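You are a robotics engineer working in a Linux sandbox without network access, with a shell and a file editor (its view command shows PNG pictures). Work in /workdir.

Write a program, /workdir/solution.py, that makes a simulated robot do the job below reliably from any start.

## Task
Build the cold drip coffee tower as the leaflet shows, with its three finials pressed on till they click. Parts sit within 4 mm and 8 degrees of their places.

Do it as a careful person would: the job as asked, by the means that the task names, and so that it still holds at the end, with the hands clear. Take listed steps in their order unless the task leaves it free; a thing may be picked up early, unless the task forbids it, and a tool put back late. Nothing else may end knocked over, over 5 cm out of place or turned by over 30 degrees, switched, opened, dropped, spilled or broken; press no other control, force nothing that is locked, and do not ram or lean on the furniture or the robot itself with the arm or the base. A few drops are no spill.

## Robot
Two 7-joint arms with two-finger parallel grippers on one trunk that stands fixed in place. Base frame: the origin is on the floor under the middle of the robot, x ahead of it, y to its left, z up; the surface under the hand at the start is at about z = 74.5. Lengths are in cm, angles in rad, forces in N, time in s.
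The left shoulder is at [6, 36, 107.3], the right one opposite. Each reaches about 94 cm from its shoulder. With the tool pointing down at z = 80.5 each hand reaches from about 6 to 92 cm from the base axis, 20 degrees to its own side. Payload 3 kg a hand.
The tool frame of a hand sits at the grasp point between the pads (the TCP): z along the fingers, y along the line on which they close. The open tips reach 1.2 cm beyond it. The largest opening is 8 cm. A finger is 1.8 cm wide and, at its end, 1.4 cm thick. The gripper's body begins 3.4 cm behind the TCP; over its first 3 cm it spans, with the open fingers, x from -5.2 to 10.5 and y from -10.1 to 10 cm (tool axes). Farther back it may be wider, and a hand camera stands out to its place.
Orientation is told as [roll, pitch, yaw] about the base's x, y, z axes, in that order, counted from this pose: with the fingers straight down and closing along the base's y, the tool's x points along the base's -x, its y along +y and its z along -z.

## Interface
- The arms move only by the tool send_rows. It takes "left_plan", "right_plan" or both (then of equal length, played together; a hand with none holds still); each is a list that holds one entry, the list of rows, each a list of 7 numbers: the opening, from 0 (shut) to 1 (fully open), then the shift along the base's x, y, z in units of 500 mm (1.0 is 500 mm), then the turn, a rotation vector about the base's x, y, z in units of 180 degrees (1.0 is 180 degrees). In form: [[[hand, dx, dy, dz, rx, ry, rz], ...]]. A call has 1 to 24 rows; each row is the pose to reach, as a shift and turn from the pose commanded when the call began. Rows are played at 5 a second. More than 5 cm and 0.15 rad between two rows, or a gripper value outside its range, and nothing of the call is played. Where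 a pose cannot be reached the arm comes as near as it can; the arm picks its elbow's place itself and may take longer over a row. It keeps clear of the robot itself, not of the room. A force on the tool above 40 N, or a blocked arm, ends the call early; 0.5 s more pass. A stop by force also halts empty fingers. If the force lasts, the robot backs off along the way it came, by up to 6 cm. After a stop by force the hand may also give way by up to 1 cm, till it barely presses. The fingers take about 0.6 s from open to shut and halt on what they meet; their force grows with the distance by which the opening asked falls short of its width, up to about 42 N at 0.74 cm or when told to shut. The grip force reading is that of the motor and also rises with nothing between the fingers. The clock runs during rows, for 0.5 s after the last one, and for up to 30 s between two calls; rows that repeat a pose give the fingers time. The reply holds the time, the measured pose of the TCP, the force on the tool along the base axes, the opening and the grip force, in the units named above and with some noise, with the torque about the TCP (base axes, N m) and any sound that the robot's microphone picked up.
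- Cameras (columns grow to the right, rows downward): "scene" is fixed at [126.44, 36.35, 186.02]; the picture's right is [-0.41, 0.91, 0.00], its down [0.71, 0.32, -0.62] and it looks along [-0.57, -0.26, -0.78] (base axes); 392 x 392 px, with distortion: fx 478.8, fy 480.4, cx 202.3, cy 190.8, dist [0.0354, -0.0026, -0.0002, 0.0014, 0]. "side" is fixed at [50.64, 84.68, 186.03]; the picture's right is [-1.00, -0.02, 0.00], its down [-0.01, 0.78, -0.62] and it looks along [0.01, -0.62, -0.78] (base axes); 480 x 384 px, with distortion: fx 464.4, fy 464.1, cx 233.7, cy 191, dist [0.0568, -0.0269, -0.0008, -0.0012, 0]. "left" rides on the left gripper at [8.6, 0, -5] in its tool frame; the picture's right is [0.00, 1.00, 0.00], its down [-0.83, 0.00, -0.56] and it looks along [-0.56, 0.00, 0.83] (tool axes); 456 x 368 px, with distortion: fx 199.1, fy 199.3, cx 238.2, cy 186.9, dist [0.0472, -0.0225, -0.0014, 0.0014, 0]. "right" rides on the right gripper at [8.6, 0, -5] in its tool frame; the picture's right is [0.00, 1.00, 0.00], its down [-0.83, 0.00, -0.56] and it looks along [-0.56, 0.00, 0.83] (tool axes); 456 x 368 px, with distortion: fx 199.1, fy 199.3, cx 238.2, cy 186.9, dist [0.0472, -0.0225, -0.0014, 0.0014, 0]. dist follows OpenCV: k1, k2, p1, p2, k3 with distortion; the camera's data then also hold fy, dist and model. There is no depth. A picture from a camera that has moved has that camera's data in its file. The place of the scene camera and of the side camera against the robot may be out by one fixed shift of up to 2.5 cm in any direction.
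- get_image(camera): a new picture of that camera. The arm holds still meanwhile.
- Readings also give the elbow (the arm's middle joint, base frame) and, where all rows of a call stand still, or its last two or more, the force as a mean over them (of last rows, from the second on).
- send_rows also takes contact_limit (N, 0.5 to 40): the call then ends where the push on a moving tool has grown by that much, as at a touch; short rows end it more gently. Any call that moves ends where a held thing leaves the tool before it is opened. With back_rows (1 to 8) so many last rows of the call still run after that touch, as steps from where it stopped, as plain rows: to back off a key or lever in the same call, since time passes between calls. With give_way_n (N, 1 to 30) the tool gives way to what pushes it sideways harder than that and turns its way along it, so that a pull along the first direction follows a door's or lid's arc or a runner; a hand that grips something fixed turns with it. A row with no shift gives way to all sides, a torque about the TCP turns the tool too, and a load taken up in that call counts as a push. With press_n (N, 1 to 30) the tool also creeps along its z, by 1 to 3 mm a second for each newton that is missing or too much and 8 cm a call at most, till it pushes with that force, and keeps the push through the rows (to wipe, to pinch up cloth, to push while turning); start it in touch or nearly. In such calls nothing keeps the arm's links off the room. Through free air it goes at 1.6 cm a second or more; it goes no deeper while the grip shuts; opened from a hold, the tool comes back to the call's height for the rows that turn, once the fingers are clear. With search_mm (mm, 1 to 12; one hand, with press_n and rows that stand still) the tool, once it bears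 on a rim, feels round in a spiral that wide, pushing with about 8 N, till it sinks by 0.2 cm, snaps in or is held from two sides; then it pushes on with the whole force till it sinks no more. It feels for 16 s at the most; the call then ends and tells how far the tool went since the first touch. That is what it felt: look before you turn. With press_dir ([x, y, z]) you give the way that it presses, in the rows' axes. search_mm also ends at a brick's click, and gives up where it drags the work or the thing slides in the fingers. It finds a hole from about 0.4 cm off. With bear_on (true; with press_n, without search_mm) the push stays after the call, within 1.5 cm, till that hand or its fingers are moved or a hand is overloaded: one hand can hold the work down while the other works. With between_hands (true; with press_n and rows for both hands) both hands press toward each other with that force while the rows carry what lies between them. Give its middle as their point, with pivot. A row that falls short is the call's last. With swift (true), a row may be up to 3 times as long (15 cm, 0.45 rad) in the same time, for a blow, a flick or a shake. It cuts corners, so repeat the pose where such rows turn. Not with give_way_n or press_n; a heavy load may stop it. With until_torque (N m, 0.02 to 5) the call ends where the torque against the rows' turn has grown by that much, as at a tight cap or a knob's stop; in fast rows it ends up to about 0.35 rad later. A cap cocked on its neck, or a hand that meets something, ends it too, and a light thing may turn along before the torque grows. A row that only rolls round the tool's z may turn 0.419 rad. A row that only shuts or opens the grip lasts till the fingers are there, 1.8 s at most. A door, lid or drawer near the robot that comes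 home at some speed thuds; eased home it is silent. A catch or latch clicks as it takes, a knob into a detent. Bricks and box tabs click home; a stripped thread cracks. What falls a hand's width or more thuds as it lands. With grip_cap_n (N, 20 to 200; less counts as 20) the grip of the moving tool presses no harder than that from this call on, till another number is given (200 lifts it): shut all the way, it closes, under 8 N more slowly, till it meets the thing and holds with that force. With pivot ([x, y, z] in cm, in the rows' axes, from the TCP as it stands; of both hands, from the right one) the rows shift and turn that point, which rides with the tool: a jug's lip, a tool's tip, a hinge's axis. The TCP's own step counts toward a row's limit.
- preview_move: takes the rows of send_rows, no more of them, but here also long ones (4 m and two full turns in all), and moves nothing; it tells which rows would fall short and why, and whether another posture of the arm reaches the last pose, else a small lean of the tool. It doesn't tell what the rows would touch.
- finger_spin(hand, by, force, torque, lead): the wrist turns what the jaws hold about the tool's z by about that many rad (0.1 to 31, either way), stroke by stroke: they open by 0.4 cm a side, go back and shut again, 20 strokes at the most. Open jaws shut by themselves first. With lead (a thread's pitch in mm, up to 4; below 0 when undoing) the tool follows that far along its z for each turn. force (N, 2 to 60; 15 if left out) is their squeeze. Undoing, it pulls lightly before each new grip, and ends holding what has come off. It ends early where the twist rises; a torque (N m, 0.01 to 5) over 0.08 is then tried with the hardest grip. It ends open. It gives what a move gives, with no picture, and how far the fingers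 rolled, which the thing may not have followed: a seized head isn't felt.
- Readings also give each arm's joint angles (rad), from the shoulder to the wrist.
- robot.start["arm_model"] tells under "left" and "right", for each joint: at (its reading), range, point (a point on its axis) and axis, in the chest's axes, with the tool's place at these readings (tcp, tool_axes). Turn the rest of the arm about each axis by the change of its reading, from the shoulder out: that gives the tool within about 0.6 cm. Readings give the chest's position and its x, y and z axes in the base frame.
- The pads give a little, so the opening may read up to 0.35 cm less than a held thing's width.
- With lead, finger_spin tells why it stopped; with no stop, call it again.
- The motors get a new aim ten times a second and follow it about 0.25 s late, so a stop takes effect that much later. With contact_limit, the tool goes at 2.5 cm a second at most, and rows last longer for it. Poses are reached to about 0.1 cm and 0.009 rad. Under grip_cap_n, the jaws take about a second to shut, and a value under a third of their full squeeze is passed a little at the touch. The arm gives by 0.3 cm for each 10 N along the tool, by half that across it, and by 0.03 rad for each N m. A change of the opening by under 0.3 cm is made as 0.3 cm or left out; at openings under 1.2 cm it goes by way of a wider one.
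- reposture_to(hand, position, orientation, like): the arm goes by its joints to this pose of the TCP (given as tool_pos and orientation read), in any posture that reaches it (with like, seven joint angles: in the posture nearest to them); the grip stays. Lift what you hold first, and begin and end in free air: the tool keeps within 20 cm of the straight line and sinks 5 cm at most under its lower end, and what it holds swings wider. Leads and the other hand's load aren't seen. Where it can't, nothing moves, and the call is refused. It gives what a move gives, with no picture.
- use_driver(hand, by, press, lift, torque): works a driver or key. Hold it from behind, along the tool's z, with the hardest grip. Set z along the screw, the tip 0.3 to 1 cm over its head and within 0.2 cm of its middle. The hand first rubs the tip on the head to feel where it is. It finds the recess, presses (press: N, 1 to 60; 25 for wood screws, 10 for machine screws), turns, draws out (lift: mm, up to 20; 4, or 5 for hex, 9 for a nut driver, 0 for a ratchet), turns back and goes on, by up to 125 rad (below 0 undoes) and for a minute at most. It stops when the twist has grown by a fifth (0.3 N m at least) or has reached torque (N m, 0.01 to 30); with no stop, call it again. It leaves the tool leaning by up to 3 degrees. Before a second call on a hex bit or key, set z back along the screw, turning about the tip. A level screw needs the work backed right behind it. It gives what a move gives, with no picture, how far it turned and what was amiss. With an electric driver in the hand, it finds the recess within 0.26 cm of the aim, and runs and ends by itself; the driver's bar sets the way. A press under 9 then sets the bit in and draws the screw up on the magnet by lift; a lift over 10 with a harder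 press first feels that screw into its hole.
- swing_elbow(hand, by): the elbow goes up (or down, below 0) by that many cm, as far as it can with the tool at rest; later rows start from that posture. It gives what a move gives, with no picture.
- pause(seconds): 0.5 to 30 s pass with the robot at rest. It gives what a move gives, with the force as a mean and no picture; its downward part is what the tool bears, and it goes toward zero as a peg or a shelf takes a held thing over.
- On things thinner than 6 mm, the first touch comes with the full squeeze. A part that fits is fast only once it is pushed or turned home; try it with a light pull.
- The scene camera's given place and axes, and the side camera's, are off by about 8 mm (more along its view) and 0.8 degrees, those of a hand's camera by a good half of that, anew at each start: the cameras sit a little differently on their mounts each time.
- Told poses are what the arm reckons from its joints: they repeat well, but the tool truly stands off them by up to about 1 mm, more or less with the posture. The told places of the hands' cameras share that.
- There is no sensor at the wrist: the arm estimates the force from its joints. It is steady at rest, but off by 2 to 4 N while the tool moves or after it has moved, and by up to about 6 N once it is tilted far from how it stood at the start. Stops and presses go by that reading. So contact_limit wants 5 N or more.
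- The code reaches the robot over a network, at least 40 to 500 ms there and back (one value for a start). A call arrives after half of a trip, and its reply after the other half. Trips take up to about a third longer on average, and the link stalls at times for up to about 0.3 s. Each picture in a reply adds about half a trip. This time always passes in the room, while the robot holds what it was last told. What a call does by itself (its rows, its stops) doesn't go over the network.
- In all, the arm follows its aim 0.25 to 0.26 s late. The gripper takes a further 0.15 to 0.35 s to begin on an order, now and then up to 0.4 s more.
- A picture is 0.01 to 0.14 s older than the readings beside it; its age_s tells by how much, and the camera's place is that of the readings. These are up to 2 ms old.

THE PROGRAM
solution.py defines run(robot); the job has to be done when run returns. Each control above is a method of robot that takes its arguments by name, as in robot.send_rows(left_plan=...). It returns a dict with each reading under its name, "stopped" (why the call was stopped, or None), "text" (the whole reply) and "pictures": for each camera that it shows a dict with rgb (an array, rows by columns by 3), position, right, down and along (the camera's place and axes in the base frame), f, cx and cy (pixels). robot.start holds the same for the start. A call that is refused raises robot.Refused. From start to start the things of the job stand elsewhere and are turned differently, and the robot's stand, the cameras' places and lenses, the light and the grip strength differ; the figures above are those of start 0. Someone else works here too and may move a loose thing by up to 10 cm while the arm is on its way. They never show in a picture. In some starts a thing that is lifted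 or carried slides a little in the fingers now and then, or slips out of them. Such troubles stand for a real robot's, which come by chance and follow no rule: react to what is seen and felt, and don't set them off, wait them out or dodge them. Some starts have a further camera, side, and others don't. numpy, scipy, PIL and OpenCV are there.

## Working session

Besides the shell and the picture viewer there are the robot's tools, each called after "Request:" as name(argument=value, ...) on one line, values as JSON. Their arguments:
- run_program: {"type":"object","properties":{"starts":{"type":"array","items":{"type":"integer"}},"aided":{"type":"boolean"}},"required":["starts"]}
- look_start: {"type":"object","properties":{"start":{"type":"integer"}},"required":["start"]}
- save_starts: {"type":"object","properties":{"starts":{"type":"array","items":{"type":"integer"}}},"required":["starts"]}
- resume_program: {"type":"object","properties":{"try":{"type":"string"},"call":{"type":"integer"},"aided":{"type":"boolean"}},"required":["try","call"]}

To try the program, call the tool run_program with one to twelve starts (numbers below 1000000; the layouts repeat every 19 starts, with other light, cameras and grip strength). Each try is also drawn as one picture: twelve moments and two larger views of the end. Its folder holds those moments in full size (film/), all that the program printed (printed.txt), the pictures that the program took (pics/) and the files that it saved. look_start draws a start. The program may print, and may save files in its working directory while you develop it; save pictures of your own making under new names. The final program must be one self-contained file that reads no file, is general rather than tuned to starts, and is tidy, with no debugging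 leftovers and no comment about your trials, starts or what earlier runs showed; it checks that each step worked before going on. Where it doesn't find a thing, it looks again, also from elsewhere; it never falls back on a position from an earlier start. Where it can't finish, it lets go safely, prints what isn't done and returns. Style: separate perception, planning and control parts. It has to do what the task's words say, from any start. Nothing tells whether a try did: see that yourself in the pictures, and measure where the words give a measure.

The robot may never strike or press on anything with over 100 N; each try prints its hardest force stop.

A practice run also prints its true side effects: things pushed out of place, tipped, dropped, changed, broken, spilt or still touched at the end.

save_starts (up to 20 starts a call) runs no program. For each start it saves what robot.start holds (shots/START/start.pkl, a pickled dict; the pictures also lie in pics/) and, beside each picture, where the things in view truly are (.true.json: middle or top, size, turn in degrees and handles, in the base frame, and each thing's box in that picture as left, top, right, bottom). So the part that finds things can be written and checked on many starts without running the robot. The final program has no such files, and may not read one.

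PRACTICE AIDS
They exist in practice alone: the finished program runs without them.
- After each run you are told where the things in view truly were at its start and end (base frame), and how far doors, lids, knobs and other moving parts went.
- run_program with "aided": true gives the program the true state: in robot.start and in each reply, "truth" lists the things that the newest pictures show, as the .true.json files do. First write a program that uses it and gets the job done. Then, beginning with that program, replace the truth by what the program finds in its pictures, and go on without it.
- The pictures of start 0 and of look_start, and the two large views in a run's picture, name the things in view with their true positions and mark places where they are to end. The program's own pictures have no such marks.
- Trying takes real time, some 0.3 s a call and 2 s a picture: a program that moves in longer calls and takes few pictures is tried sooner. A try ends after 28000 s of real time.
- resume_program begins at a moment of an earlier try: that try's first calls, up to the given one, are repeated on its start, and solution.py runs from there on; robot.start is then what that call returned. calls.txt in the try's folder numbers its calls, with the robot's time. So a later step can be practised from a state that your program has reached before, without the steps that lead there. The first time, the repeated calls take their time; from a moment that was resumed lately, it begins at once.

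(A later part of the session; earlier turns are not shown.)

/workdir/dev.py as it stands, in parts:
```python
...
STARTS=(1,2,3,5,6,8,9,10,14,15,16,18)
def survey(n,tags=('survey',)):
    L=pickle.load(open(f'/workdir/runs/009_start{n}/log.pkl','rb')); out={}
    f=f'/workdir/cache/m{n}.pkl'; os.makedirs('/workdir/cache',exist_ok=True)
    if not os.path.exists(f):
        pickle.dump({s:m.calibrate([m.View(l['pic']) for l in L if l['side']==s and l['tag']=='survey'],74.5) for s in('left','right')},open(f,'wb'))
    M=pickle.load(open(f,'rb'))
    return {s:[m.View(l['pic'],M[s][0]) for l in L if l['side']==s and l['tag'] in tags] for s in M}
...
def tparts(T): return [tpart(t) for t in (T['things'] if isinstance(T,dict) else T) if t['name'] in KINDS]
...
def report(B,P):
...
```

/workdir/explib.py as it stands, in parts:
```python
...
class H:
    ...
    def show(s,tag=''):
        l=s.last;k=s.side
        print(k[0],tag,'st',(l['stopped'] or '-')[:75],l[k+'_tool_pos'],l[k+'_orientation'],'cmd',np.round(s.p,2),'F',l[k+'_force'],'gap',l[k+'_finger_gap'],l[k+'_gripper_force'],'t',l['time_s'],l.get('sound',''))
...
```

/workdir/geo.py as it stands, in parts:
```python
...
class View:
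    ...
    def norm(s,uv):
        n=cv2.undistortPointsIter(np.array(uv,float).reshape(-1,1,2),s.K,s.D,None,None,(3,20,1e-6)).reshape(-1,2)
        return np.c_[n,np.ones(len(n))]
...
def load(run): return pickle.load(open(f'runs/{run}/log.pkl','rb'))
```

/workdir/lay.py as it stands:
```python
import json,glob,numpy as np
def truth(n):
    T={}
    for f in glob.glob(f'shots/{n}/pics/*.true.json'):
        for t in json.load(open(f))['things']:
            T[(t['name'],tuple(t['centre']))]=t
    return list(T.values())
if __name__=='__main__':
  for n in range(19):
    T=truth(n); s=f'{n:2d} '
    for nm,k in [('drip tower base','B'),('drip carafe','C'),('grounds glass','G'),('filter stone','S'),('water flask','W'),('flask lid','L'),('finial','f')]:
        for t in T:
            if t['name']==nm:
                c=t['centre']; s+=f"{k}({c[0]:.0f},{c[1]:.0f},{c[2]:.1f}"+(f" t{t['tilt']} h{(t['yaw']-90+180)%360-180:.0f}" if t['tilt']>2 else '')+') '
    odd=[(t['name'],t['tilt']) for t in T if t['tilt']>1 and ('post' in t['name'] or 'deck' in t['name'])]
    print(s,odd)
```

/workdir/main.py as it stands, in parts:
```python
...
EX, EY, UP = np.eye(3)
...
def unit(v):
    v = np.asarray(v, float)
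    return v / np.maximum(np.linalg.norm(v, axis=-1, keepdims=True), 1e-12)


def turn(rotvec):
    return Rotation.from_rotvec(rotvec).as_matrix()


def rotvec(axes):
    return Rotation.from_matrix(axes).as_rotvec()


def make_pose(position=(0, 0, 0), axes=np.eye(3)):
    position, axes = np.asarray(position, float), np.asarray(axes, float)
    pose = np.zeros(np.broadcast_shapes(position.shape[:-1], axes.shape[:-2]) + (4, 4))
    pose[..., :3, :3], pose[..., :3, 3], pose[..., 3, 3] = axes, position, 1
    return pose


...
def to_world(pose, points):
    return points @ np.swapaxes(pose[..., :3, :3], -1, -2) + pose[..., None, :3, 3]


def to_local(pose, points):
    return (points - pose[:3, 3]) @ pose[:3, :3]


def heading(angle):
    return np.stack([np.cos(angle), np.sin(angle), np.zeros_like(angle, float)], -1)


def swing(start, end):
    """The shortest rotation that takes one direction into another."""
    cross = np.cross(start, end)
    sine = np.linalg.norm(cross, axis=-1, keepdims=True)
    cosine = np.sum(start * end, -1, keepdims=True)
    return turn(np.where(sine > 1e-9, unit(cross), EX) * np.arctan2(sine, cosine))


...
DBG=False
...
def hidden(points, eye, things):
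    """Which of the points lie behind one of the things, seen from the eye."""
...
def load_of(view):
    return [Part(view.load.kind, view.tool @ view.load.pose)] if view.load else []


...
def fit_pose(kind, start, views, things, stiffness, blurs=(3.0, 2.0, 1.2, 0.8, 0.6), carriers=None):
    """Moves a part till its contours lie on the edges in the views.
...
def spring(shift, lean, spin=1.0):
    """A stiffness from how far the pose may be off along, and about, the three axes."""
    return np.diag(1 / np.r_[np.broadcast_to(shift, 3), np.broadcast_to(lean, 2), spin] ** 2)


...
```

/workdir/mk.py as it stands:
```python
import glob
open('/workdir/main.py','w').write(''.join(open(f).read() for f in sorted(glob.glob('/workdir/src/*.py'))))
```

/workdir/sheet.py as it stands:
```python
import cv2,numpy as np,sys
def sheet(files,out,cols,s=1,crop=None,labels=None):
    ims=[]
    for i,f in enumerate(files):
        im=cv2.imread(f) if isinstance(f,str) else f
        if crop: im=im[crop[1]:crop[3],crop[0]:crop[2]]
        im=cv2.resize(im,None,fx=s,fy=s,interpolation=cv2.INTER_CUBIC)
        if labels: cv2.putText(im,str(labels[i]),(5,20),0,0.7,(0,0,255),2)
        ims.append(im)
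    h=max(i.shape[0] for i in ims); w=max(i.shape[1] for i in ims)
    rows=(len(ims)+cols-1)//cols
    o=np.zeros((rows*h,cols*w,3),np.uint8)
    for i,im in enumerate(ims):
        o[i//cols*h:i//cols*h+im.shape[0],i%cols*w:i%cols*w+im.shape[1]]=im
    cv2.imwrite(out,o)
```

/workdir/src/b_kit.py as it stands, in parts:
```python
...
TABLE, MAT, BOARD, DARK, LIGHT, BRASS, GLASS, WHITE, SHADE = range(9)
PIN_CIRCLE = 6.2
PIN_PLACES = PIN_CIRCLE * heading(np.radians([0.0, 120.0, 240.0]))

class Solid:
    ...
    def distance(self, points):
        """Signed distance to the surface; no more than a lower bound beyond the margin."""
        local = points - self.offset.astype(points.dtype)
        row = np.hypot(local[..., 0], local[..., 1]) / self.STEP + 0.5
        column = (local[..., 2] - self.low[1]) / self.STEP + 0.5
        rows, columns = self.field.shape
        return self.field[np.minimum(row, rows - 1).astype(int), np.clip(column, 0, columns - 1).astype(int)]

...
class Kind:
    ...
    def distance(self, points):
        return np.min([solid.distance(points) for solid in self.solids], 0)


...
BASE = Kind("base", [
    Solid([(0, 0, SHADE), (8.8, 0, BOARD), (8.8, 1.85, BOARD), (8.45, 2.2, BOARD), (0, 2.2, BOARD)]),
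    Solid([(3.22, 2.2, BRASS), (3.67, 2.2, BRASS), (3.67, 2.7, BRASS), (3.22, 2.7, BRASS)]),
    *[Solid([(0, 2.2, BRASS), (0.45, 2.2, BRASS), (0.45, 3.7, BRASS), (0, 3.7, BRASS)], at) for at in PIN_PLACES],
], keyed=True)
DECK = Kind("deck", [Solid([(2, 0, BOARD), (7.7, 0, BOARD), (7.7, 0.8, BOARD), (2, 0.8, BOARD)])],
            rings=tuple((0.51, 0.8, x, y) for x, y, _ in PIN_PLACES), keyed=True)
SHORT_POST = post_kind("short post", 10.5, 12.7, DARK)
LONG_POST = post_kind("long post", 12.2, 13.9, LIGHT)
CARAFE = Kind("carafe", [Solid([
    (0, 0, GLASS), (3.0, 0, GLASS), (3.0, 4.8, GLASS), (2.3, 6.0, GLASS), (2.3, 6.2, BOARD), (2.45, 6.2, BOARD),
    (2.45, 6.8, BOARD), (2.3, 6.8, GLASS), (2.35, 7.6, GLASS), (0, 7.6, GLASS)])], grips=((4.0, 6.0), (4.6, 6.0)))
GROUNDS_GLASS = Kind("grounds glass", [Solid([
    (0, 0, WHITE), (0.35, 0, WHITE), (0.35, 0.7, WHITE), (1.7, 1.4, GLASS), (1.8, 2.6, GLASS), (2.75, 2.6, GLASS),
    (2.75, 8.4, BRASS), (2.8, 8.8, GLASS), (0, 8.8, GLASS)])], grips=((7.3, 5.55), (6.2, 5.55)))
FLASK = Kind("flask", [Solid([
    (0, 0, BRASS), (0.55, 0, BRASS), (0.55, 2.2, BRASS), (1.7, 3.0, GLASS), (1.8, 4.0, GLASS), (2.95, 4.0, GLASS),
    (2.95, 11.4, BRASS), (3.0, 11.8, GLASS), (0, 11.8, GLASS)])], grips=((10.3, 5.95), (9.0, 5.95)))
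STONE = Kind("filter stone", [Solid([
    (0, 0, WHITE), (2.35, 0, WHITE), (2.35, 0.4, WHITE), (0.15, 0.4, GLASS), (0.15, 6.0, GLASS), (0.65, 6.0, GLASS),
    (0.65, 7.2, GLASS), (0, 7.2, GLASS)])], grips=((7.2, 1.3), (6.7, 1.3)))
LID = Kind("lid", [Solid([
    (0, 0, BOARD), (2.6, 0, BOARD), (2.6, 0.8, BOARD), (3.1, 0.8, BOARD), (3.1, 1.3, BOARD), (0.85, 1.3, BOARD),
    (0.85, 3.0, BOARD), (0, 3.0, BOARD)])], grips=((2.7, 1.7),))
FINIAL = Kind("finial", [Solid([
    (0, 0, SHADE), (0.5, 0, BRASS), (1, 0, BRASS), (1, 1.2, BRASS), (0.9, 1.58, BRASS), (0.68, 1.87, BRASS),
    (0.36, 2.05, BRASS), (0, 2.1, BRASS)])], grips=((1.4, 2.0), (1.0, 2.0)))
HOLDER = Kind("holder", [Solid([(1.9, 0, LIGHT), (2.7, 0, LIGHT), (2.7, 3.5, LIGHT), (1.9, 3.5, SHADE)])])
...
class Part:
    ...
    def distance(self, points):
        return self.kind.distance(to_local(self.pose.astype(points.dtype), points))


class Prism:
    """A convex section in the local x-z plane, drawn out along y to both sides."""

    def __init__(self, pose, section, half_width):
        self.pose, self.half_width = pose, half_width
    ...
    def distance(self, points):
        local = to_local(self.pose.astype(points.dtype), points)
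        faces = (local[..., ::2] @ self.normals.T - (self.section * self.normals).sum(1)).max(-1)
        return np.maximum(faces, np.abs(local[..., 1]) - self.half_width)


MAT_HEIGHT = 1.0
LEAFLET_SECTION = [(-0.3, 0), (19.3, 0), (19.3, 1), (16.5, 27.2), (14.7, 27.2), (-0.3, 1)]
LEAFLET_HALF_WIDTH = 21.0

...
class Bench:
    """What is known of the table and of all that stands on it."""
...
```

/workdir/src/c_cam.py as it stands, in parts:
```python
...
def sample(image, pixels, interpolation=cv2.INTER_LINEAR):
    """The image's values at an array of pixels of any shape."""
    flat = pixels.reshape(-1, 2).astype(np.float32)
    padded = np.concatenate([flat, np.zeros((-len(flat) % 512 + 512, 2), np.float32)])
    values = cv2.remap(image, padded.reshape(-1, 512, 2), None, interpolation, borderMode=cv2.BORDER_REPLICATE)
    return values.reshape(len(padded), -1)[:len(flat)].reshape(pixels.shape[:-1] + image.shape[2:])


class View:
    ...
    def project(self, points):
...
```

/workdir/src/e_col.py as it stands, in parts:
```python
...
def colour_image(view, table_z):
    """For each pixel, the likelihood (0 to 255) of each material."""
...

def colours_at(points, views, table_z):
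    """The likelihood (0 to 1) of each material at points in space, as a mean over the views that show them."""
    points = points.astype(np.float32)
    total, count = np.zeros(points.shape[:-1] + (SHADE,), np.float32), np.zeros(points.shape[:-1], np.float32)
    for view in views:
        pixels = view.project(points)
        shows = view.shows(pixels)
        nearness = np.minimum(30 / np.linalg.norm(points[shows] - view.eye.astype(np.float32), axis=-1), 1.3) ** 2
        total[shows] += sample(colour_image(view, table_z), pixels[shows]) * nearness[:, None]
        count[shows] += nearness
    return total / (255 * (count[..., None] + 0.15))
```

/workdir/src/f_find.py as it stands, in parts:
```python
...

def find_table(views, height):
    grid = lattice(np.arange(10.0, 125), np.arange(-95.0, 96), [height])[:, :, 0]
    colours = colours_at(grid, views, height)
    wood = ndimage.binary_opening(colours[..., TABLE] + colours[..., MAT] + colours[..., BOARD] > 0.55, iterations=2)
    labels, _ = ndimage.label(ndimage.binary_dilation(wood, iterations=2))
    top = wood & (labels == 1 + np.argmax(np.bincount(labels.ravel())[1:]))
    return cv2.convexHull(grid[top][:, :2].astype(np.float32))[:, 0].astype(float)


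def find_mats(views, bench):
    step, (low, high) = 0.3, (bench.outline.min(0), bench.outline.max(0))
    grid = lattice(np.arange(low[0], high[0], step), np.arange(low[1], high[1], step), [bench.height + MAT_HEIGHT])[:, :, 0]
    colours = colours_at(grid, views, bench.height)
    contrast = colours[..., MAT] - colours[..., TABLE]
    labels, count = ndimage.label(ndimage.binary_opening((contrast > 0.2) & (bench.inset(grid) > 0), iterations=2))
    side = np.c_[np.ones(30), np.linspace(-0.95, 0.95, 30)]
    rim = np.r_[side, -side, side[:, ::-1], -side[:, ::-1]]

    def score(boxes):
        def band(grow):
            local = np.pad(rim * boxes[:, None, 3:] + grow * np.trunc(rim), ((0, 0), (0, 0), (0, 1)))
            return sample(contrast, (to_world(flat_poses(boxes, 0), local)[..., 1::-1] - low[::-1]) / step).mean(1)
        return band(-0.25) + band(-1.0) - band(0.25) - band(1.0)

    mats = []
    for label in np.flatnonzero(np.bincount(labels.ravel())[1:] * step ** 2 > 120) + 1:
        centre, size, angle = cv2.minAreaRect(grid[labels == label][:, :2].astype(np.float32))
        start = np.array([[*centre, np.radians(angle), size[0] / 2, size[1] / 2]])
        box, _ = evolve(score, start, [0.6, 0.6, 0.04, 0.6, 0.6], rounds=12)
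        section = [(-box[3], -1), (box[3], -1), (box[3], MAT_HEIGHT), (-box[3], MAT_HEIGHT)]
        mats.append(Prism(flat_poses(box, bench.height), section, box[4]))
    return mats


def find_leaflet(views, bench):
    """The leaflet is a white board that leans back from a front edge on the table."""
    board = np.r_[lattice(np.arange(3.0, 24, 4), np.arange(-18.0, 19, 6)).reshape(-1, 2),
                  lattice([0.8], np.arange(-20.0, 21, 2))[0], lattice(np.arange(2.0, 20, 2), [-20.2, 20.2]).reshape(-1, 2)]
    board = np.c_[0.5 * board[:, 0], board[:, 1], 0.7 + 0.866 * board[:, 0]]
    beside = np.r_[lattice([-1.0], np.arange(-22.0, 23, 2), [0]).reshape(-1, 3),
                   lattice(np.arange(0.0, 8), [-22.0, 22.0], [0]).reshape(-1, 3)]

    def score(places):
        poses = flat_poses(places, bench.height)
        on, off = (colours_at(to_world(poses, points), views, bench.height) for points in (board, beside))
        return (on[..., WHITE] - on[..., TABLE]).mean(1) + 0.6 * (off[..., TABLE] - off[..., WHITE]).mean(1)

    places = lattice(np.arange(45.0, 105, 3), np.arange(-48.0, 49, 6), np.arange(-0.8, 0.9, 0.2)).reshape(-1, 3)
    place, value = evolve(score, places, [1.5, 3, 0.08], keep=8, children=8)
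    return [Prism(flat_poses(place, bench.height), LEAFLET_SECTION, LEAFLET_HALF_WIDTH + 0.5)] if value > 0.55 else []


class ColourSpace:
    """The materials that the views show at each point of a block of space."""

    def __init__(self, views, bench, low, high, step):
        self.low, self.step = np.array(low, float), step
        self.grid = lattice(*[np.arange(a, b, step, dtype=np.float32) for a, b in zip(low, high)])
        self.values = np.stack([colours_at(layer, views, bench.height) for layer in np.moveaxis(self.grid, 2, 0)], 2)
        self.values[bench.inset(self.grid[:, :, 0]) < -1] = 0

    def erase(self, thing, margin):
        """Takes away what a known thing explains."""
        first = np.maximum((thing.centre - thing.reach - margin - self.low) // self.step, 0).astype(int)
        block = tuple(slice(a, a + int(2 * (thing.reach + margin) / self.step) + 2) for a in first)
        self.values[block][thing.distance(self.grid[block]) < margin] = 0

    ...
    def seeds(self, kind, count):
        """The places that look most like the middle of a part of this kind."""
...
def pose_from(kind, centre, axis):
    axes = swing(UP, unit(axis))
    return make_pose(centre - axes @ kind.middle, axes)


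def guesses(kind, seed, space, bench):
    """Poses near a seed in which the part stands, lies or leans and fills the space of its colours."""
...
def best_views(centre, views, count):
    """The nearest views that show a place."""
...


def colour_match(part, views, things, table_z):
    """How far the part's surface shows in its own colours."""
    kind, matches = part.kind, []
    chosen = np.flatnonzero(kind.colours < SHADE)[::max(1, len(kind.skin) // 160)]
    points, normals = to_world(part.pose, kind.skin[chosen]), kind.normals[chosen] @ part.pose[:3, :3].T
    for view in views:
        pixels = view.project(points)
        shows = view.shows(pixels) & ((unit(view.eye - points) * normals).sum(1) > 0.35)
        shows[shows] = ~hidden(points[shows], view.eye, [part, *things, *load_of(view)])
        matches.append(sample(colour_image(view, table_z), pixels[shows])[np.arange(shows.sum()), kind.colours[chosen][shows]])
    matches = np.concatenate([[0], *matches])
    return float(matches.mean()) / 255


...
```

```bash
cd /workdir && python - <<'E'
s=open('src/e_col.py').read()
s=s[:s.index("def colours_at")]+'''class Evidence:
    """The colours in some views, less those that the known things and the floor account for."""

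    def __init__(self, views, bench, known=()):
        self.views, self.images = views, {}
        for view in views:
            colours = colour_image(view, bench.height)
            old = np.zeros(colours.shape, bool)
            for thing in known:
                for points, materials in thing.patches():
                    old[..., materials] |= self.silhouette(view, points)[..., None]
            if known:
                table = np.concatenate([np.linspace(a, b, 12) for a, b in zip(bench.outline, np.roll(bench.outline, -1, 0))])
                old[~self.silhouette(view, np.c_[table, np.full(len(table), bench.height)], -2), BOARD:] = True
            self.images[view] = np.dstack([colours * ~old, 255 - (colours * old).sum(2, dtype=np.uint8)])

    @staticmethod
    def silhouette(view, points, grow=2):
        """The pixels within the convex hull of some points."""
        local = to_local(view.pose, points)
        local[:, 2] = np.maximum(local[:, 2], 0.05)
        hull = cv2.convexHull((local[:, :2] / local[:, 2:]).astype(np.float32))[:, 0]
        _, hull = cv2.intersectConvexConvex(hull, np.float32([[-1.4, -1.2], [1.4, -1.2], [1.4, 1.2], [-1.4, 1.2]])) if len(hull) > 2 else (0, None)
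        mask = np.zeros(view.rgb.shape[:2], np.uint8)
        if hull is not None:
            rim = np.concatenate([np.linspace(a, b, 6) for a, b in zip(hull[:, 0], np.roll(hull[:, 0], -1, 0))])
            pixels = view.project(to_world(view.pose, np.c_[rim, np.ones(len(rim))])).round().astype(np.int32)
            cv2.fillPoly(mask, [pixels], 1)
            cv2.polylines(mask, [pixels], True, int(grow > 0), 2 * abs(grow))
        return mask > 0

    def at(self, points):
        """The likelihood (0 to 1) of each material at points in space, as a mean over the views."""
        points = points.astype(np.float32)
        total = np.zeros(points.shape[:-1] + (SHADE + 1,), np.float32)
        for view, image in self.images.items():
            pixels = view.project(points)
            shows = view.shows(pixels)
            nearness = np.minimum(30 / np.linalg.norm(points[shows] - view.eye.astype(np.float32), axis=-1), 1.3) ** 2
            total[shows] += sample(image, pixels[shows]) * nearness[:, None]
        return total[..., :SHADE] / (total[..., SHADE:] + 60)


'''
open('src/e_col.py','w').write(s)
s=open('src/b_kit.py').read()
s=s.replace('''        return self.kind.distance(to_local(self.pose.astype(points.dtype), points))
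''','''        return self.kind.distance(to_local(self.pose.astype(points.dtype), points))

    def patches(self):
        """Groups of points on the surface, each with the materials that may show within it."""
        skin = to_world(self.pose, self.kind.skin + 0.2 * self.kind.normals)
        return [(skin[self.kind.colours == colour], LOOKS_LIKE[colour]) for colour in np.unique(self.kind.colours)]
''')
s=s.replace('''PIN_CIRCLE = 6.2
''','''LOOKS_LIKE = {BOARD: [BOARD, DARK], DARK: [DARK, BOARD], LIGHT: [LIGHT, DARK], BRASS: [BRASS, LIGHT, DARK, WHITE],
              GLASS: [GLASS, WHITE], WHITE: [WHITE, GLASS], SHADE: [DARK]}
PIN_CIRCLE = 6.2
''')
s=s.replace('''        return np.maximum(faces, np.abs(local[..., 1]) - self.half_width)
''','''        return np.maximum(faces, np.abs(local[..., 1]) - self.half_width)

    def patches(self):
        corners = [(x, side * self.half_width, z) for x, z in self.section for side in (-1, 1)]
        return [(to_world(self.pose, np.array(corners)), list(range(BOARD, SHADE)))]
''')
open('src/b_kit.py','w').write(s)
s=open('src/f_find.py').read()
s=s.replace("def find_table(views, height):","def find_table(evidence, height):").replace("colours = colours_at(grid, views, height)","colours = evidence.at(grid)")
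s=s.replace("def find_mats(views, bench):","def find_mats(evidence, bench):").replace("colours = colours_at(grid, views, bench.height)","colours = evidence.at(grid)")
s=s.replace("def find_leaflet(views, bench):","def find_leaflet(evidence, bench):").replace("colours_at(to_world(poses, points), views, bench.height)","evidence.at(to_world(poses, points))")
s=s.replace("def __init__(self, views, bench, low, high, step):","def __init__(self, evidence, bench, low, high, step):").replace("colours_at(layer, views, bench.height)","evidence.at(layer)")
s=s[:s.index("def colour_match")]+'''def colour_match(part, views, evidence, things):
    """How far the part shows in its own colours, and its main colour ends at its outline."""
    kind, hits, spills = part.kind, np.zeros((SHADE, 2)), [np.zeros(5)]
    chosen = np.flatnonzero(kind.colours < SHADE)[::max(1, len(kind.skin) // 250)]
    colours = kind.colours[chosen]
    points, normals = to_world(part.pose, kind.skin[chosen]), kind.normals[chosen] @ part.pose[:3, :3].T
    for view in views:
        image, pixels = evidence.images[view], view.project(points)
        shows = view.shows(pixels) & ((unit(view.eye - points) * normals).sum(1) > 0.3)
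        shows[shows] = ~hidden(points[shows], view.eye, [part, *things, *load_of(view)])
        values = sample(image, pixels[shows]) / 255
        matches = values[np.arange(len(values)), colours[shows]] + 0.3 * (1 - values[:, SHADE])
        np.add.at(hits, colours[shows], np.c_[matches, np.ones(len(values))])
        hull = cv2.convexHull(view.project(to_world(part.pose, kind.skin + 0.5 * kind.normals)).astype(np.float32))[:, 0]
        rim = np.concatenate([np.linspace(a, b, 1 + int(np.linalg.norm(a - b)), False) for a, b in zip(hull, np.roll(hull, -1, 0))])
        rim += 1.5 * unit(rim - rim.mean(0))
        spills.append(sample(image, rim[view.shows(rim)])[:, kind.colour] / 255)
    weights = np.sqrt(hits[:, 1])
    match = (hits[:, 0] / (hits[:, 1] + 1e-6)) @ weights / (weights.sum() + 1e-6)
    return float(match * (1 - np.concatenate(spills).mean()) ** 2)


def with_best_spin(kind, pose, evidence):
    """Turns the base or a deck about its axis to where its three pins or holes show."""
    spins = pose @ make_pose(axes=turn(np.outer(np.arange(0, 2 * np.pi / 3, 0.02), UP)))
    colours = evidence.at(to_world(spins, PIN_PLACES + UP * (kind.height - (0.6 if kind is BASE else 0))))
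    return spins[np.argmin(ndimage.uniform_filter1d(colours[..., BOARD].sum(1), 5, mode="wrap"))]


def variants(kind, pose):
    """A guess, and the other poses that fill about the same space."""
    centre, axis = Part(kind, pose).centre, pose[:3, 2]
    if kind is FINIAL:
        axes = [UP, -UP, *heading(np.arange(6) * np.pi / 3)]
    elif axis[2] < 0.6 and not kind.keyed:
        axes = [axis, -axis]
    else:
        return [pose]
    return [pose_from(kind, centre, other) for other in axes]


def rests(part, bench, things):
    """Whether the part bears on the table, a mat or another thing, and doesn't sink into them."""
    skin = to_world(part.pose, part.kind.skin)
    gap = min([(skin[:, 2] - bench.height).min()] + [thing.distance(skin).min() for thing in bench.mats + things])
    return -0.8 < gap < (1.6 if part.kind is DECK else 0.6)


def examine(kind, pose, evidence, bench, things):
    """Fits a guess to the views and scores it by edges and colours."""
    views = best_views(Part(kind, pose).centre, evidence.views, 5)
    if len(views) < 2:
        return Part(kind, pose)
    if kind.keyed:
        pose = with_best_spin(kind, pose, evidence)
    pose, edges = fit_pose(kind, pose, views, things, spring(0.6, 0.01 if kind in (BASE, HOLDER) else 0.15, 0.1))
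    part = Part(kind, pose)
    part.score = float(np.sqrt(edges * colour_match(part, views, evidence, things))) * (1 if rests(part, bench, things) else 0.75)
    return part


def clash(part, thing):
    """Whether the two cannot both be there."""
    def overlap(a, b):
        return (b.distance(to_world(a.pose, a.kind.skin)) < -0.25).mean() > 0.12

    if np.linalg.norm(part.centre - thing.centre) > part.reach + thing.reach:
        return False
    if not isinstance(thing, Part):
        return overlap(part, thing)
    twin = thing.kind is part.kind and np.linalg.norm(part.centre - thing.centre) < 1.2
    return twin or overlap(part, thing) or overlap(thing, part)


def best_set(candidates, wanted):
    """The candidates that fit together and have the highest score in all."""
    sets = [[]]
    for part in sorted(candidates, key=lambda part: -part.score):
        clashes = {other for other in set(itertools.chain(*sets)) if clash(part, other)}
        sets += [chosen + [part] for chosen in sets
                 if not clashes.intersection(chosen) and sum(other.kind is part.kind for other in chosen) < wanted[part.kind]]
        sets = sorted(sets, key=lambda chosen: -sum(other.score - LEAST_SCORE for other in chosen))[:200]
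    return sets[0]


def find_parts(wanted, views, bench, known, low, high, height=15):
    """Looks between two corners of the table for parts, given as kinds with counts, beside the known things."""
    found, space = [], None
    for group in SEARCH_ORDER:
        kinds, things, candidates = [kind for kind in group if wanted.get(kind)], known + found, []
        if not kinds:
            continue
        evidence = Evidence(views, bench, things)
        if space is None or (found and found[-1].kind in (BASE, DECK)):
            space = ColourSpace(evidence, bench, [*low, bench.height + 0.4], [*high, bench.height + height], 0.6)
        for thing in things:
            space.erase(thing, 0.4 if isinstance(thing, Part) else 1.5)
        for kind in kinds:
            for seed in space.seeds(kind, wanted[kind] + 3):
                poses = guesses(kind, seed, space, bench)
                poses = [other for pose in poses[:1 if kind is FINIAL else 3] for other in variants(kind, pose)]
                candidates += [examine(kind, pose, evidence, bench, things) for pose in poses]
        if DBG: DBG(candidates)
        found += best_set([part for part in candidates if part.score > LEAST_SCORE
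                           and not any(clash(part, other) for other in things)], wanted)
    return found


LEAST_SCORE = 0.35
SEARCH_ORDER = [(BASE, DECK), (SHORT_POST, LONG_POST, HOLDER), (CARAFE, GROUNDS_GLASS, FLASK), (STONE, LID), (FINIAL,)]
CONTENTS = {BASE: 1, DECK: 2, SHORT_POST: 3, LONG_POST: 3, CARAFE: 1, GROUNDS_GLASS: 1, FLASK: 1, STONE: 1, LID: 1, FINIAL: 3}


def survey_bench(views, height):
    bench = Bench(height)
    evidence = Evidence(views, bench)
    bench.outline = find_table(evidence, height)
    bench.mats, bench.fixtures = find_mats(evidence, bench), find_leaflet(evidence, bench)
    found = find_parts({**CONTENTS, HOLDER: 2}, views, bench, bench.things(), bench.outline.min(0), bench.outline.max(0))
    bench.parts = [part for part in found if part.kind is not HOLDER]
    bench.fixtures += [part for part in found if part.kind is HOLDER]
    return bench


'''
open('src/f_find.py','w').write(s)
E
python mk.py; cat >> dev.py <<'E'
def dbg(C):
    o=[]
    for p in sorted(C,key=lambda p:-p.score):
        if sum(q.kind is p.kind and np.linalg.norm(q.centre-p.centre)<3 for q in o)<1 and sum(q.kind is p.kind for q in o)<5:o.append(p)
    print(' '.join(f'{p.kind.name[:4]}({p.centre[0]:.0f},{p.centre[1]:.0f},{p.centre[2]:.0f} t{np.degrees(np.arccos(p.axis[2])):.0f}){p.score*100:.0f}' for p in o))
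E
cat > t14.py <<'E'
from dev import *
import time,sys
for n in map(int,sys.argv[1:]) if sys.argv[1:] else STARTS:
    S=survey(n);V=S['left']+S['right'];t=time.time();m.DBG=dbg if len(sys.argv)==2 else None
    B=m.survey_bench(V,74.5)
    print(n,'%.0fs'%(time.time()-t),report(B,tparts(truth(n))),'mats',np.array([(x.section[1,0],x.half_width) for x in B.mats]).ravel(),len(B.fixtures),flush=True)
E
export OMP_NUM_THREADS=1; python t14.py 1 2 3 5 6 8 > o1.txt & python t14.py 9 10 14 15 16 18 > o2.txt; wait; cat o1.txt o2.txt
```

```text
1 17s bae:65 dek:80 70 sht:56 50 49 lot:68 62 52 cae:44/0.4/t20 grs:63/t92 flk:51 fie:67/t26 lid:72 fil:81 80 72 hor:53 MISSING  mats [14.09 13.64 14.12 13.69] 2
2 16s bae:67 dek:81 73 sht:66/0.3 65/0.3 62/0.3 lot:54 53 47 cae:54/0.3 grs:62/0.3/t90 flk:48 fie:74 lid:58 fil:69/t10 68/t8 56/t7 hor:44 42  mats [14.08 13.61 13.69 14.15] 3
3 16s bae:69/0.3 dek:80 74/0.3 sht:70 66 65 lot:60 57 54 cae:50/0.5/t18 grs:39/1.7/t97 flk:50/0.3/t90 fie:70 lid:65/0.3 fil:73/t11 70 67/t95 hor:48 42  mats [13.73 14.   14.07 13.65] 3
5 16s bae:69/0.3 dek:78 73 sht:66/0.3 65/0.3 56/0.3 lot:57/0.5 56 48 cae:52/0.3 grs:62/0.3/t91 flk:51 fie:60/0.3/t24 lid:66/0.3 fil:68/t9 67/0.3/t90 63/t6 hor:46 43  mats [13.66 14.09 13.65 14.09] 3
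6 13s bae:71 dek:82 74 sht:53 51 49 lot:65 65 55 cae:44 grs:58/t91 flk:49/t89 fie:61 lid:76/0.3/t8 fil:76 76 71 hor:47 MISSING  mats [13.65 14.11 13.69 13.96] 2
8 15s bae:72 dek:86 80 sht:58 57 49 lot:70 69 63 cae:50 grs:58/t48 flk:54 fie:69 lid:78 fil:81 77 66/t177 hor:40 37  mats [13.64 14.06 14.06 13.67] 3
9 17s bae:72 dek:78 77 sht:60 55 50 lot:59 56 53 cae:50/0.3 grs:61/t91 flk:56/t79 fie:63/t20 lid:66 fil:76 74/t7 68/t9 hor:51 40  mats [13.68 14.1  13.74 14.16] 3
10 16s bae:72 dek:83 75 sht:69 62 61 lot:64 54 50 cae:53 grs:60 flk:53/t89 fie:71 lid:67/0.3 fil:75/0.3/t7 71/t7 70/t172 hor:44 MISSING  mats [13.71 14.01 13.7  14.1 ] 2
14 16s bae:73 dek:81 70 sht:48 48 40 lot:63 62 59 cae:40 grs:42 flk:55/t89 fie:67 lid:75/0.4/t6 fil:78 71/t171 71 hor:59 MISSING  mats [13.66 14.04 13.75 14.13] 2
15 15s bae:75 dek:82 80 sht:65 62 53 lot:73 70 66 cae:52/0.4 grs:58/0.3/t49 flk:51 fie:70 lid:80/0.3 fil:82/t7 82 77/0.4/t7 hor:56 39  mats [13.65 14.03 13.63 14.11] 3
16 14s bae:71 dek:84 84 sht:64 64 56 lot:58 57 49 cae:56 grs:51/0.4/t70 flk:57 fie:72 lid:71 fil:74 72 72 hor:42 MISSING  mats [14.15 13.62 13.6  14.08] 2
18 15s bae:67 dek:76 76 sht:63 54 53 lot:59 58 58 cae:50/0.4 grs:53 flk:53/0.3/t88 fie:70/t18 lid:72/0.3/t8 fil:74 70/t83 67/0.3 hor:50 MISSING  mats [13.6  14.15 13.71 14.11] 2
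```

```bash
cd /workdir
python - <<'E'
import pickle,numpy as np
np.set_printoptions(precision=2,suppress=True,linewidth=170)
for n in (9,3):
  st=pickle.load(open(f'shots/{n}/start.pkl','rb'));a=st['arm_model']
  if n==9:
    print(st.keys(),a.keys(),a['left'].keys())
    for s in('left','right'):
        for k,v in a[s].items():
            if isinstance(v,list) and isinstance(v[0],dict):
                for j in v: print(j)
            else: print(k,v)
  print(st['left_joint angles'],st['right_joint angles'],st['chest position'])
  L=pickle.load(open(f'runs/009_start{n}/log.pkl','rb'))
  for i in range(9): print(np.array(L[i]['read']['left_joint angles']),np.array(L[14+i]['read']['right_joint angles']))
E
```

```text
dict_keys(['stopped', 'text', 'time_s', 'left_tool_pos', 'left_orientation', 'left_force', 'left_ft_torque', 'left_finger_gap', 'left_gripper_force', 'left_joint angles', 'left_elbow', 'right_tool_pos', 'right_orientation', 'right_force', 'right_ft_torque', 'right_finger_gap', 'right_gripper_force', 'right_joint angles', 'right_elbow', 'chest position', 'chest axes', 'pictures', 'arm_model']) dict_keys(['left', 'right']) dict_keys(['at', 'range', 'point', 'axis', 'slides', 'tcp', 'tool_axes'])
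at [0.31049, 0.1761, 0.08203, 1.81741, -0.01588, 1.1486, 0.39776]
range [[-2.86234, 2.86234], [-1.72788, 1.72788], [-2.86234, 2.86234], [0.10472, 3.03687], [-2.86234, 2.86234], [-0.57596, 3.12414], [-3.64774, 2.07694]]
point [[6.0, 36.0, 0.0], [6.0, 36.0, 0.0], [11.27, 34.31, 31.11], [18.78, 31.19, 29.67], [54.24, 16.43, 21.46], [54.24, 16.43, 21.46], [62.35, 13.02, 10.76]]
axis [[0.0, 0.0, -1.0], [0.3056, 0.9522, 0.0], [-0.1669, 0.0536, -0.9845], [0.3814, 0.9243, -0.0144], [-0.841, 0.3533, 0.4097], [0.3874, 0.9219, 0.0002], [-0.0001, -0.0002, 1.0]]
slides [False, False, False, False, False, False, False]
tcp [62.35, 13.03, 0.76]
tool_axes [[-1.0, 0.0001, -0.0001], [0.0001, 1.0, 0.0002], [0.0001, 0.0002, -1.0]]
at [0.02409, -0.47857, 0.03421, 2.57296, 0.0185, 1.04458, 0.04677]
range [[-2.86234, 2.86234], [-1.72788, 1.72788], [-2.86234, 2.86234], [0.10472, 3.03687], [-2.86234, 2.86234], [-0.57596, 3.12414], [-3.64774, 2.07694]]
point [[6.0, -36.0, 0.0], [6.0, -36.0, 0.0], [-8.55, -36.35, 28.05], [-1.24, -35.89, 31.85], [36.1, -34.05, 19.78], [36.1, -34.05, 19.78], [44.91, -33.65, 9.1]]
axis [[0.0, 0.0, 1.0], [-0.0241, 0.9997, 0.0], [-0.4603, -0.0111, 0.8877], [-0.0544, 0.9984, -0.0157], [0.865, 0.0392, -0.5003], [-0.0451, 0.999, 0.0003], [0.0023, 0.0004, -1.0]]
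slides [False, False, False, False, False, False, False]
tcp [44.93, -33.64, -0.9]
tool_axes [[-1.0, 0.0017, -0.0023], [0.0017, 1.0, 0.0004], [0.0023, 0.0004, -1.0]]
[0.311, 0.176, 0.082, 1.817, -0.016, 1.148, 0.398] [0.024, -0.478, 0.035, 2.573, 0.019, 1.045, 0.047] [0.0, 0.02, 107.31]
[0.33 0.19 0.12 1.77 0.06 1.34 0.43] [0.18 0.19 0.28 1.78 0.02 1.33 0.46]
[ 0.44 -0.44  0.23  2.47  0.16  1.18  0.58] [ 0.3  -0.46  0.36  2.47  0.22  1.18  0.53]
[ 0.12 -0.76 -0.27  2.69 -0.2   1.29 -0.01] [-0.01 -0.75 -0.16  2.7  -0.12  1.27 -0.08]
[ 0.18  0.04 -0.35  1.97 -0.02  1.31 -0.16] [ 0.03  0.04 -0.2   1.97 -0.02  1.31 -0.16]
[ 0.02  0.13 -0.36  1.89  0.05  1.14 -1.76] [-0.11  0.13 -0.23  1.89  0.03  1.14 -1.75]
[ 0.2   0.28 -0.16  1.67  0.05  1.19 -2.58] [ 0.04  0.27  0.03  1.68 -0.01  1.18 -2.55]
[-0.02 -0.42 -0.24  2.47 -0.3   1.12 -1.32] [-0.18 -0.41 -0.09  2.47 -0.24  1.1  -1.38]
[ 0.02 -0.25  0.54  2.28  0.24  1.08  1.48] [-0.15 -0.28  0.7   2.28  0.3   1.09  1.44]
[-0.04  0.38  0.43  1.56  0.09  1.31  1.21] [-0.17  0.42  0.59  1.55  0.02  1.32  1.26]
[0.613, -0.22, 0.12, 2.337, 0.031, 1.023, 0.714] [0.012, -0.374, 0.005, 2.409, 0.002, 1.108, 0.016] [-0.01, -0.0, 107.32]
[ 0.46  0.19 -0.02  1.77  0.08  1.34  0.41] [0.18 0.2  0.29 1.77 0.02 1.34 0.46]
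[ 0.59 -0.43  0.09  2.48  0.1   1.16  0.63] [ 0.29 -0.46  0.36  2.47  0.23  1.18  0.52]
[ 0.23 -0.79 -0.36  2.69 -0.27  1.31  0.06] [-0.02 -0.74 -0.15  2.69 -0.12  1.28 -0.09]
[ 0.35  0.04 -0.52  1.97 -0.01  1.31 -0.17] [ 0.03  0.04 -0.19  1.97 -0.03  1.31 -0.16]
[ 0.16  0.14 -0.51  1.89  0.08  1.14 -1.78] [-0.12  0.13 -0.22  1.88  0.03  1.14 -1.74]
[ 0.32  0.29 -0.29  1.67  0.09  1.19 -2.61] [ 0.03  0.28  0.04  1.68 -0.01  1.18 -2.55]
[ 0.13 -0.43 -0.37  2.46 -0.36  1.14 -1.27] [-0.18 -0.41 -0.09  2.47 -0.23  1.1  -1.38]
[ 0.17 -0.23  0.41  2.28  0.2   1.08  1.52] [-0.16 -0.28  0.71  2.28  0.3   1.1   1.44]
[0.07 0.37 0.29 1.56 0.14 1.32 1.18] [-0.18  0.42  0.6   1.55  0.02  1.32  1.26]
```

```bash
cd /workdir && cat > src/h_kin.py <<'E'
# ======================================================================================
# Planning
# ======================================================================================

# ---- Kinematics ----------------------------------------------------------------------

EASY_POSTURE = np.array([0.2, 0.0, 0.0, 2.1, 0.0, 1.15, -0.8])


class Chain:
    """The joints of one arm. All methods work on many postures at once."""

    def __init__(self, model, chest):
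        self.zero = np.array(model["at"], float)
        self.limits = np.array(model["range"], float).T + [[0.06], [-0.06]]
        self.points = to_world(chest, np.array(model["point"], float))
        self.axes = unit(model["axis"]) @ chest[:3, :3].T
        self.tool = chest @ make_pose(model["tcp"], Rotation.from_matrix(np.transpose(model["tool_axes"])).as_matrix())
        self.crosses = np.cross(np.eye(3), self.axes[:, None])
        self.shoulder = self.points[1]

    def forward(self, joints):
        """The points and axes of the joints, and the tool's pose."""
        angles = (joints - self.zero)[..., None, None]
        turns = np.eye(3) + np.sin(angles) * self.crosses + (1 - np.cos(angles)) * (self.crosses @ self.crosses)
        links = make_pose(self.points - (turns @ self.points[..., None])[..., 0], turns)
        for k in range(1, 7):
            links[:, k] = links[:, k - 1] @ links[:, k]
        points = (links[..., :3, :3] @ self.points[..., None])[..., 0] + links[..., :3, 3]
        return points, (links[..., :3, :3] @ self.axes[..., None])[..., 0], links[:, 6] @ self.tool

    def solve(self, targets, joints, steps, ease=0.0):
        """Postures that reach the targets from the given ones, and whether they do."""
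        for step in range(steps + 1):
            points, axes, tools = self.forward(joints)
            error = np.c_[(targets[:, :3, 3] - tools[:, :3, 3]) / 30,
                          rotvec(targets[:, :3, :3] @ tools[:, :3, :3].transpose(0, 2, 1))]
            if step == steps:
                return joints, np.linalg.norm(error, axis=1) < 0.012
            columns = np.concatenate([np.cross(axes, tools[:, None, :3, 3] - points) / 30, axes], 2)
            drift = (ease if step < steps - 3 else 0) * (EASY_POSTURE - joints) * [1, 0, 1, 0, 0.3, 0, 0]
            error = error - (columns * drift[..., None]).sum(1)
            change = drift + (columns @ np.linalg.solve(columns.transpose(0, 2, 1) @ columns + 2e-3 * np.eye(6), error[..., None]))[..., 0]
            joints = np.clip(joints + change / np.maximum(1, np.abs(change).max(1, keepdims=True) / 0.5), *self.limits)

    def reach(self, targets):
        """Postures with the elbow up for targets anywhere, and whether they get there."""
        joints = np.tile(EASY_POSTURE, (len(targets), 1))
        _, axes, tools = self.forward(joints[:1])
        bearings = [np.arctan2(*(poses[:, 1::-1, 3] - self.shoulder[1::-1]).T) for poses in (targets, tools)]
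        joints[:, 0] += (bearings[0] - bearings[1]) * axes[0, 0, 2]
        _, axes, tools = self.forward(joints)
        joints[:, 6] += twist_between(tools, targets) * np.sign(axes[0, 6] @ tools[0, :3, 2])
        return self.solve(targets, np.clip(joints, *self.limits), 14, ease=0.2)

    def follow(self, paths, joints):
        """The postures along paths of equal length, and whether each path can be followed."""
        track, able = [np.tile(joints, (len(paths), 1))], np.ones(len(paths), bool)
        for poses in paths.transpose(1, 0, 2, 3):
            joints, reached = self.solve(poses, track[-1], 3)
            able &= reached
            track.append(joints)
        return np.stack(track[1:], 1), able

    def strain(self, joints):
        """How near the postures come to a joint's limit, a stretched arm or a straight wrist."""
        margin = np.minimum(joints - self.limits[0], self.limits[1] - joints)
        return (np.maximum(0, 1 - margin / 0.35) ** 2).sum(-1) + np.maximum(0, 1 - (joints[..., 3] - 0.5) / 0.6) ** 2 \
            + np.maximum(0, 1 - joints[..., 5] / 0.5) ** 2 + np.maximum(0, np.abs(joints[..., 4]) - 1.2) ** 2


def twist_between(start, end):
    """The turn about the tool's z that is left when its z has been swung from one pose to the other."""
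    swung = swing(start[..., :3, 2], end[..., :3, 2]) @ start[..., :3, :3]
    return np.arctan2((swung[..., 1] * end[..., :3, 0]).sum(-1), (swung[..., 0] * end[..., :3, 0]).sum(-1))


def path_through(start, end, corners=(), laps=0, count=None, turning=(0, -1)):
    """Poses along straight lines through the corners; the tool turns between the two points named."""
    points = np.array([start[:3, 3], *corners, end[:3, 3]])
    twist = twist_between(start, end) + 2 * np.pi * laps
    lean = rotvec(swing(start[:3, 2], end[:3, 2]))
    lengths = np.r_[0, np.cumsum(np.linalg.norm(np.diff(points, axis=0), axis=1) + 1e-3)]
    turned = np.interp(lengths, lengths[list(turning)], [0, 1])
    efforts = np.maximum(np.diff(lengths) / 4.0, np.diff(turned) * (abs(twist) + np.linalg.norm(lean)) / 0.135)
    marks = np.r_[0, np.cumsum(np.ceil(efforts))]
    rows = np.linspace(0, marks[-1], (count or int(marks[-1])) + 1)[1:]
    shares = np.interp(rows, marks, turned)[:, None]
    positions = np.stack([np.interp(rows, marks, points[:, k]) for k in range(3)], 1)
    return make_pose(positions, turn(shares * lean) @ start[:3, :3] @ turn(shares * twist * UP))


E
python mk.py; cat > t15.py <<'E'
from dev import *
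from explib import rpy
import time
for n in (9,3):
  st=pickle.load(open(f'shots/{n}/start.pkl','rb'));L=pickle.load(open(f'runs/009_start{n}/log.pkl','rb'))
  for s in('left','right'):
    C=m.Chain(st['arm_model'][s],m.make_pose(st['chest position'],np.array(st['chest axes']).T))
    ls=[l for l in L if l['side']==s];Q=np.array([l['read'][s+'_joint angles'] for l in ls]);T=np.array([m.make_pose(*l['cmd']) for l in ls])
    F=C.forward(Q)[2];print('fk',abs(F-T)[:,:3,3].max(),abs(F-T)[:,:3,:3].max())
    t=time.time();q,ok=C.reach(T);print('reach',ok.all(),abs(q-Q).max(0),time.time()-t)
    q=Q[0];E=[];t=time.time()
    for i in range(1,len(T)):
        tr,ok=C.follow(m.path_through(T[i-1],T[i])[None],q);q=tr[0,-1];E.append(q-Q[i])
    print('follow',np.array(E)[:,0],abs(np.array(E)).max(0),time.time()-t)
t=time.time();C.reach(np.tile(T,(40,1,1)));print(time.time()-t)
E
python t15.py
```

```text
fk 0.12207090188560699 0.0060957307281828965
reach True [0.56 0.05 0.56 0.01 0.14 0.02 0.1 ] 0.005474567413330078
follow [ 0.01  0.01  0.03  0.05  0.01  0.03 -0.01 -0.02  0.02  0.05  0.04  0.03  0.02] [0.05 0.01 0.05 0.01 0.02 0.01 0.01] 0.10764169692993164
fk 0.105369342777621 0.005619537900032837
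reach True [1.18 0.24 1.16 0.01 0.42 0.05 0.3 ] 0.005599260330200195
follow [-0.01 -0.    0.01  0.02  0.03  0.04 -0.03 -0.05  0.04  0.05  0.07  0.11  0.05] [0.11 0.13 0.1  0.01 0.2  0.04 0.15] 0.10414338111877441
fk 0.10987025051000643 0.005058901482419739
reach True [0.54 0.13 0.61 0.02 0.4  0.07 0.25] 0.0042078495025634766
follow [-0.01  0.01  0.03  0.05  0.02  0.02  0.   -0.01  0.    0.01  0.01  0.02 -0.01] [0.05 0.01 0.06 0.01 0.02 0.01 0.01] 0.08738565444946289
fk 0.09588015077041234 0.0058261841324988226
reach True [0.79 0.3  0.9  0.04 0.65 0.18 0.41] 0.003914594650268555
follow [-0.01 -0.    0.01  0.01  0.02  0.03 -0.03 -0.06 -0.02 -0.01 -0.02 -0.   -0.  ] [0.06 0.01 0.07 0.01 0.03 0.01 0.02] 0.08906412124633789
0.03917860984802246
```

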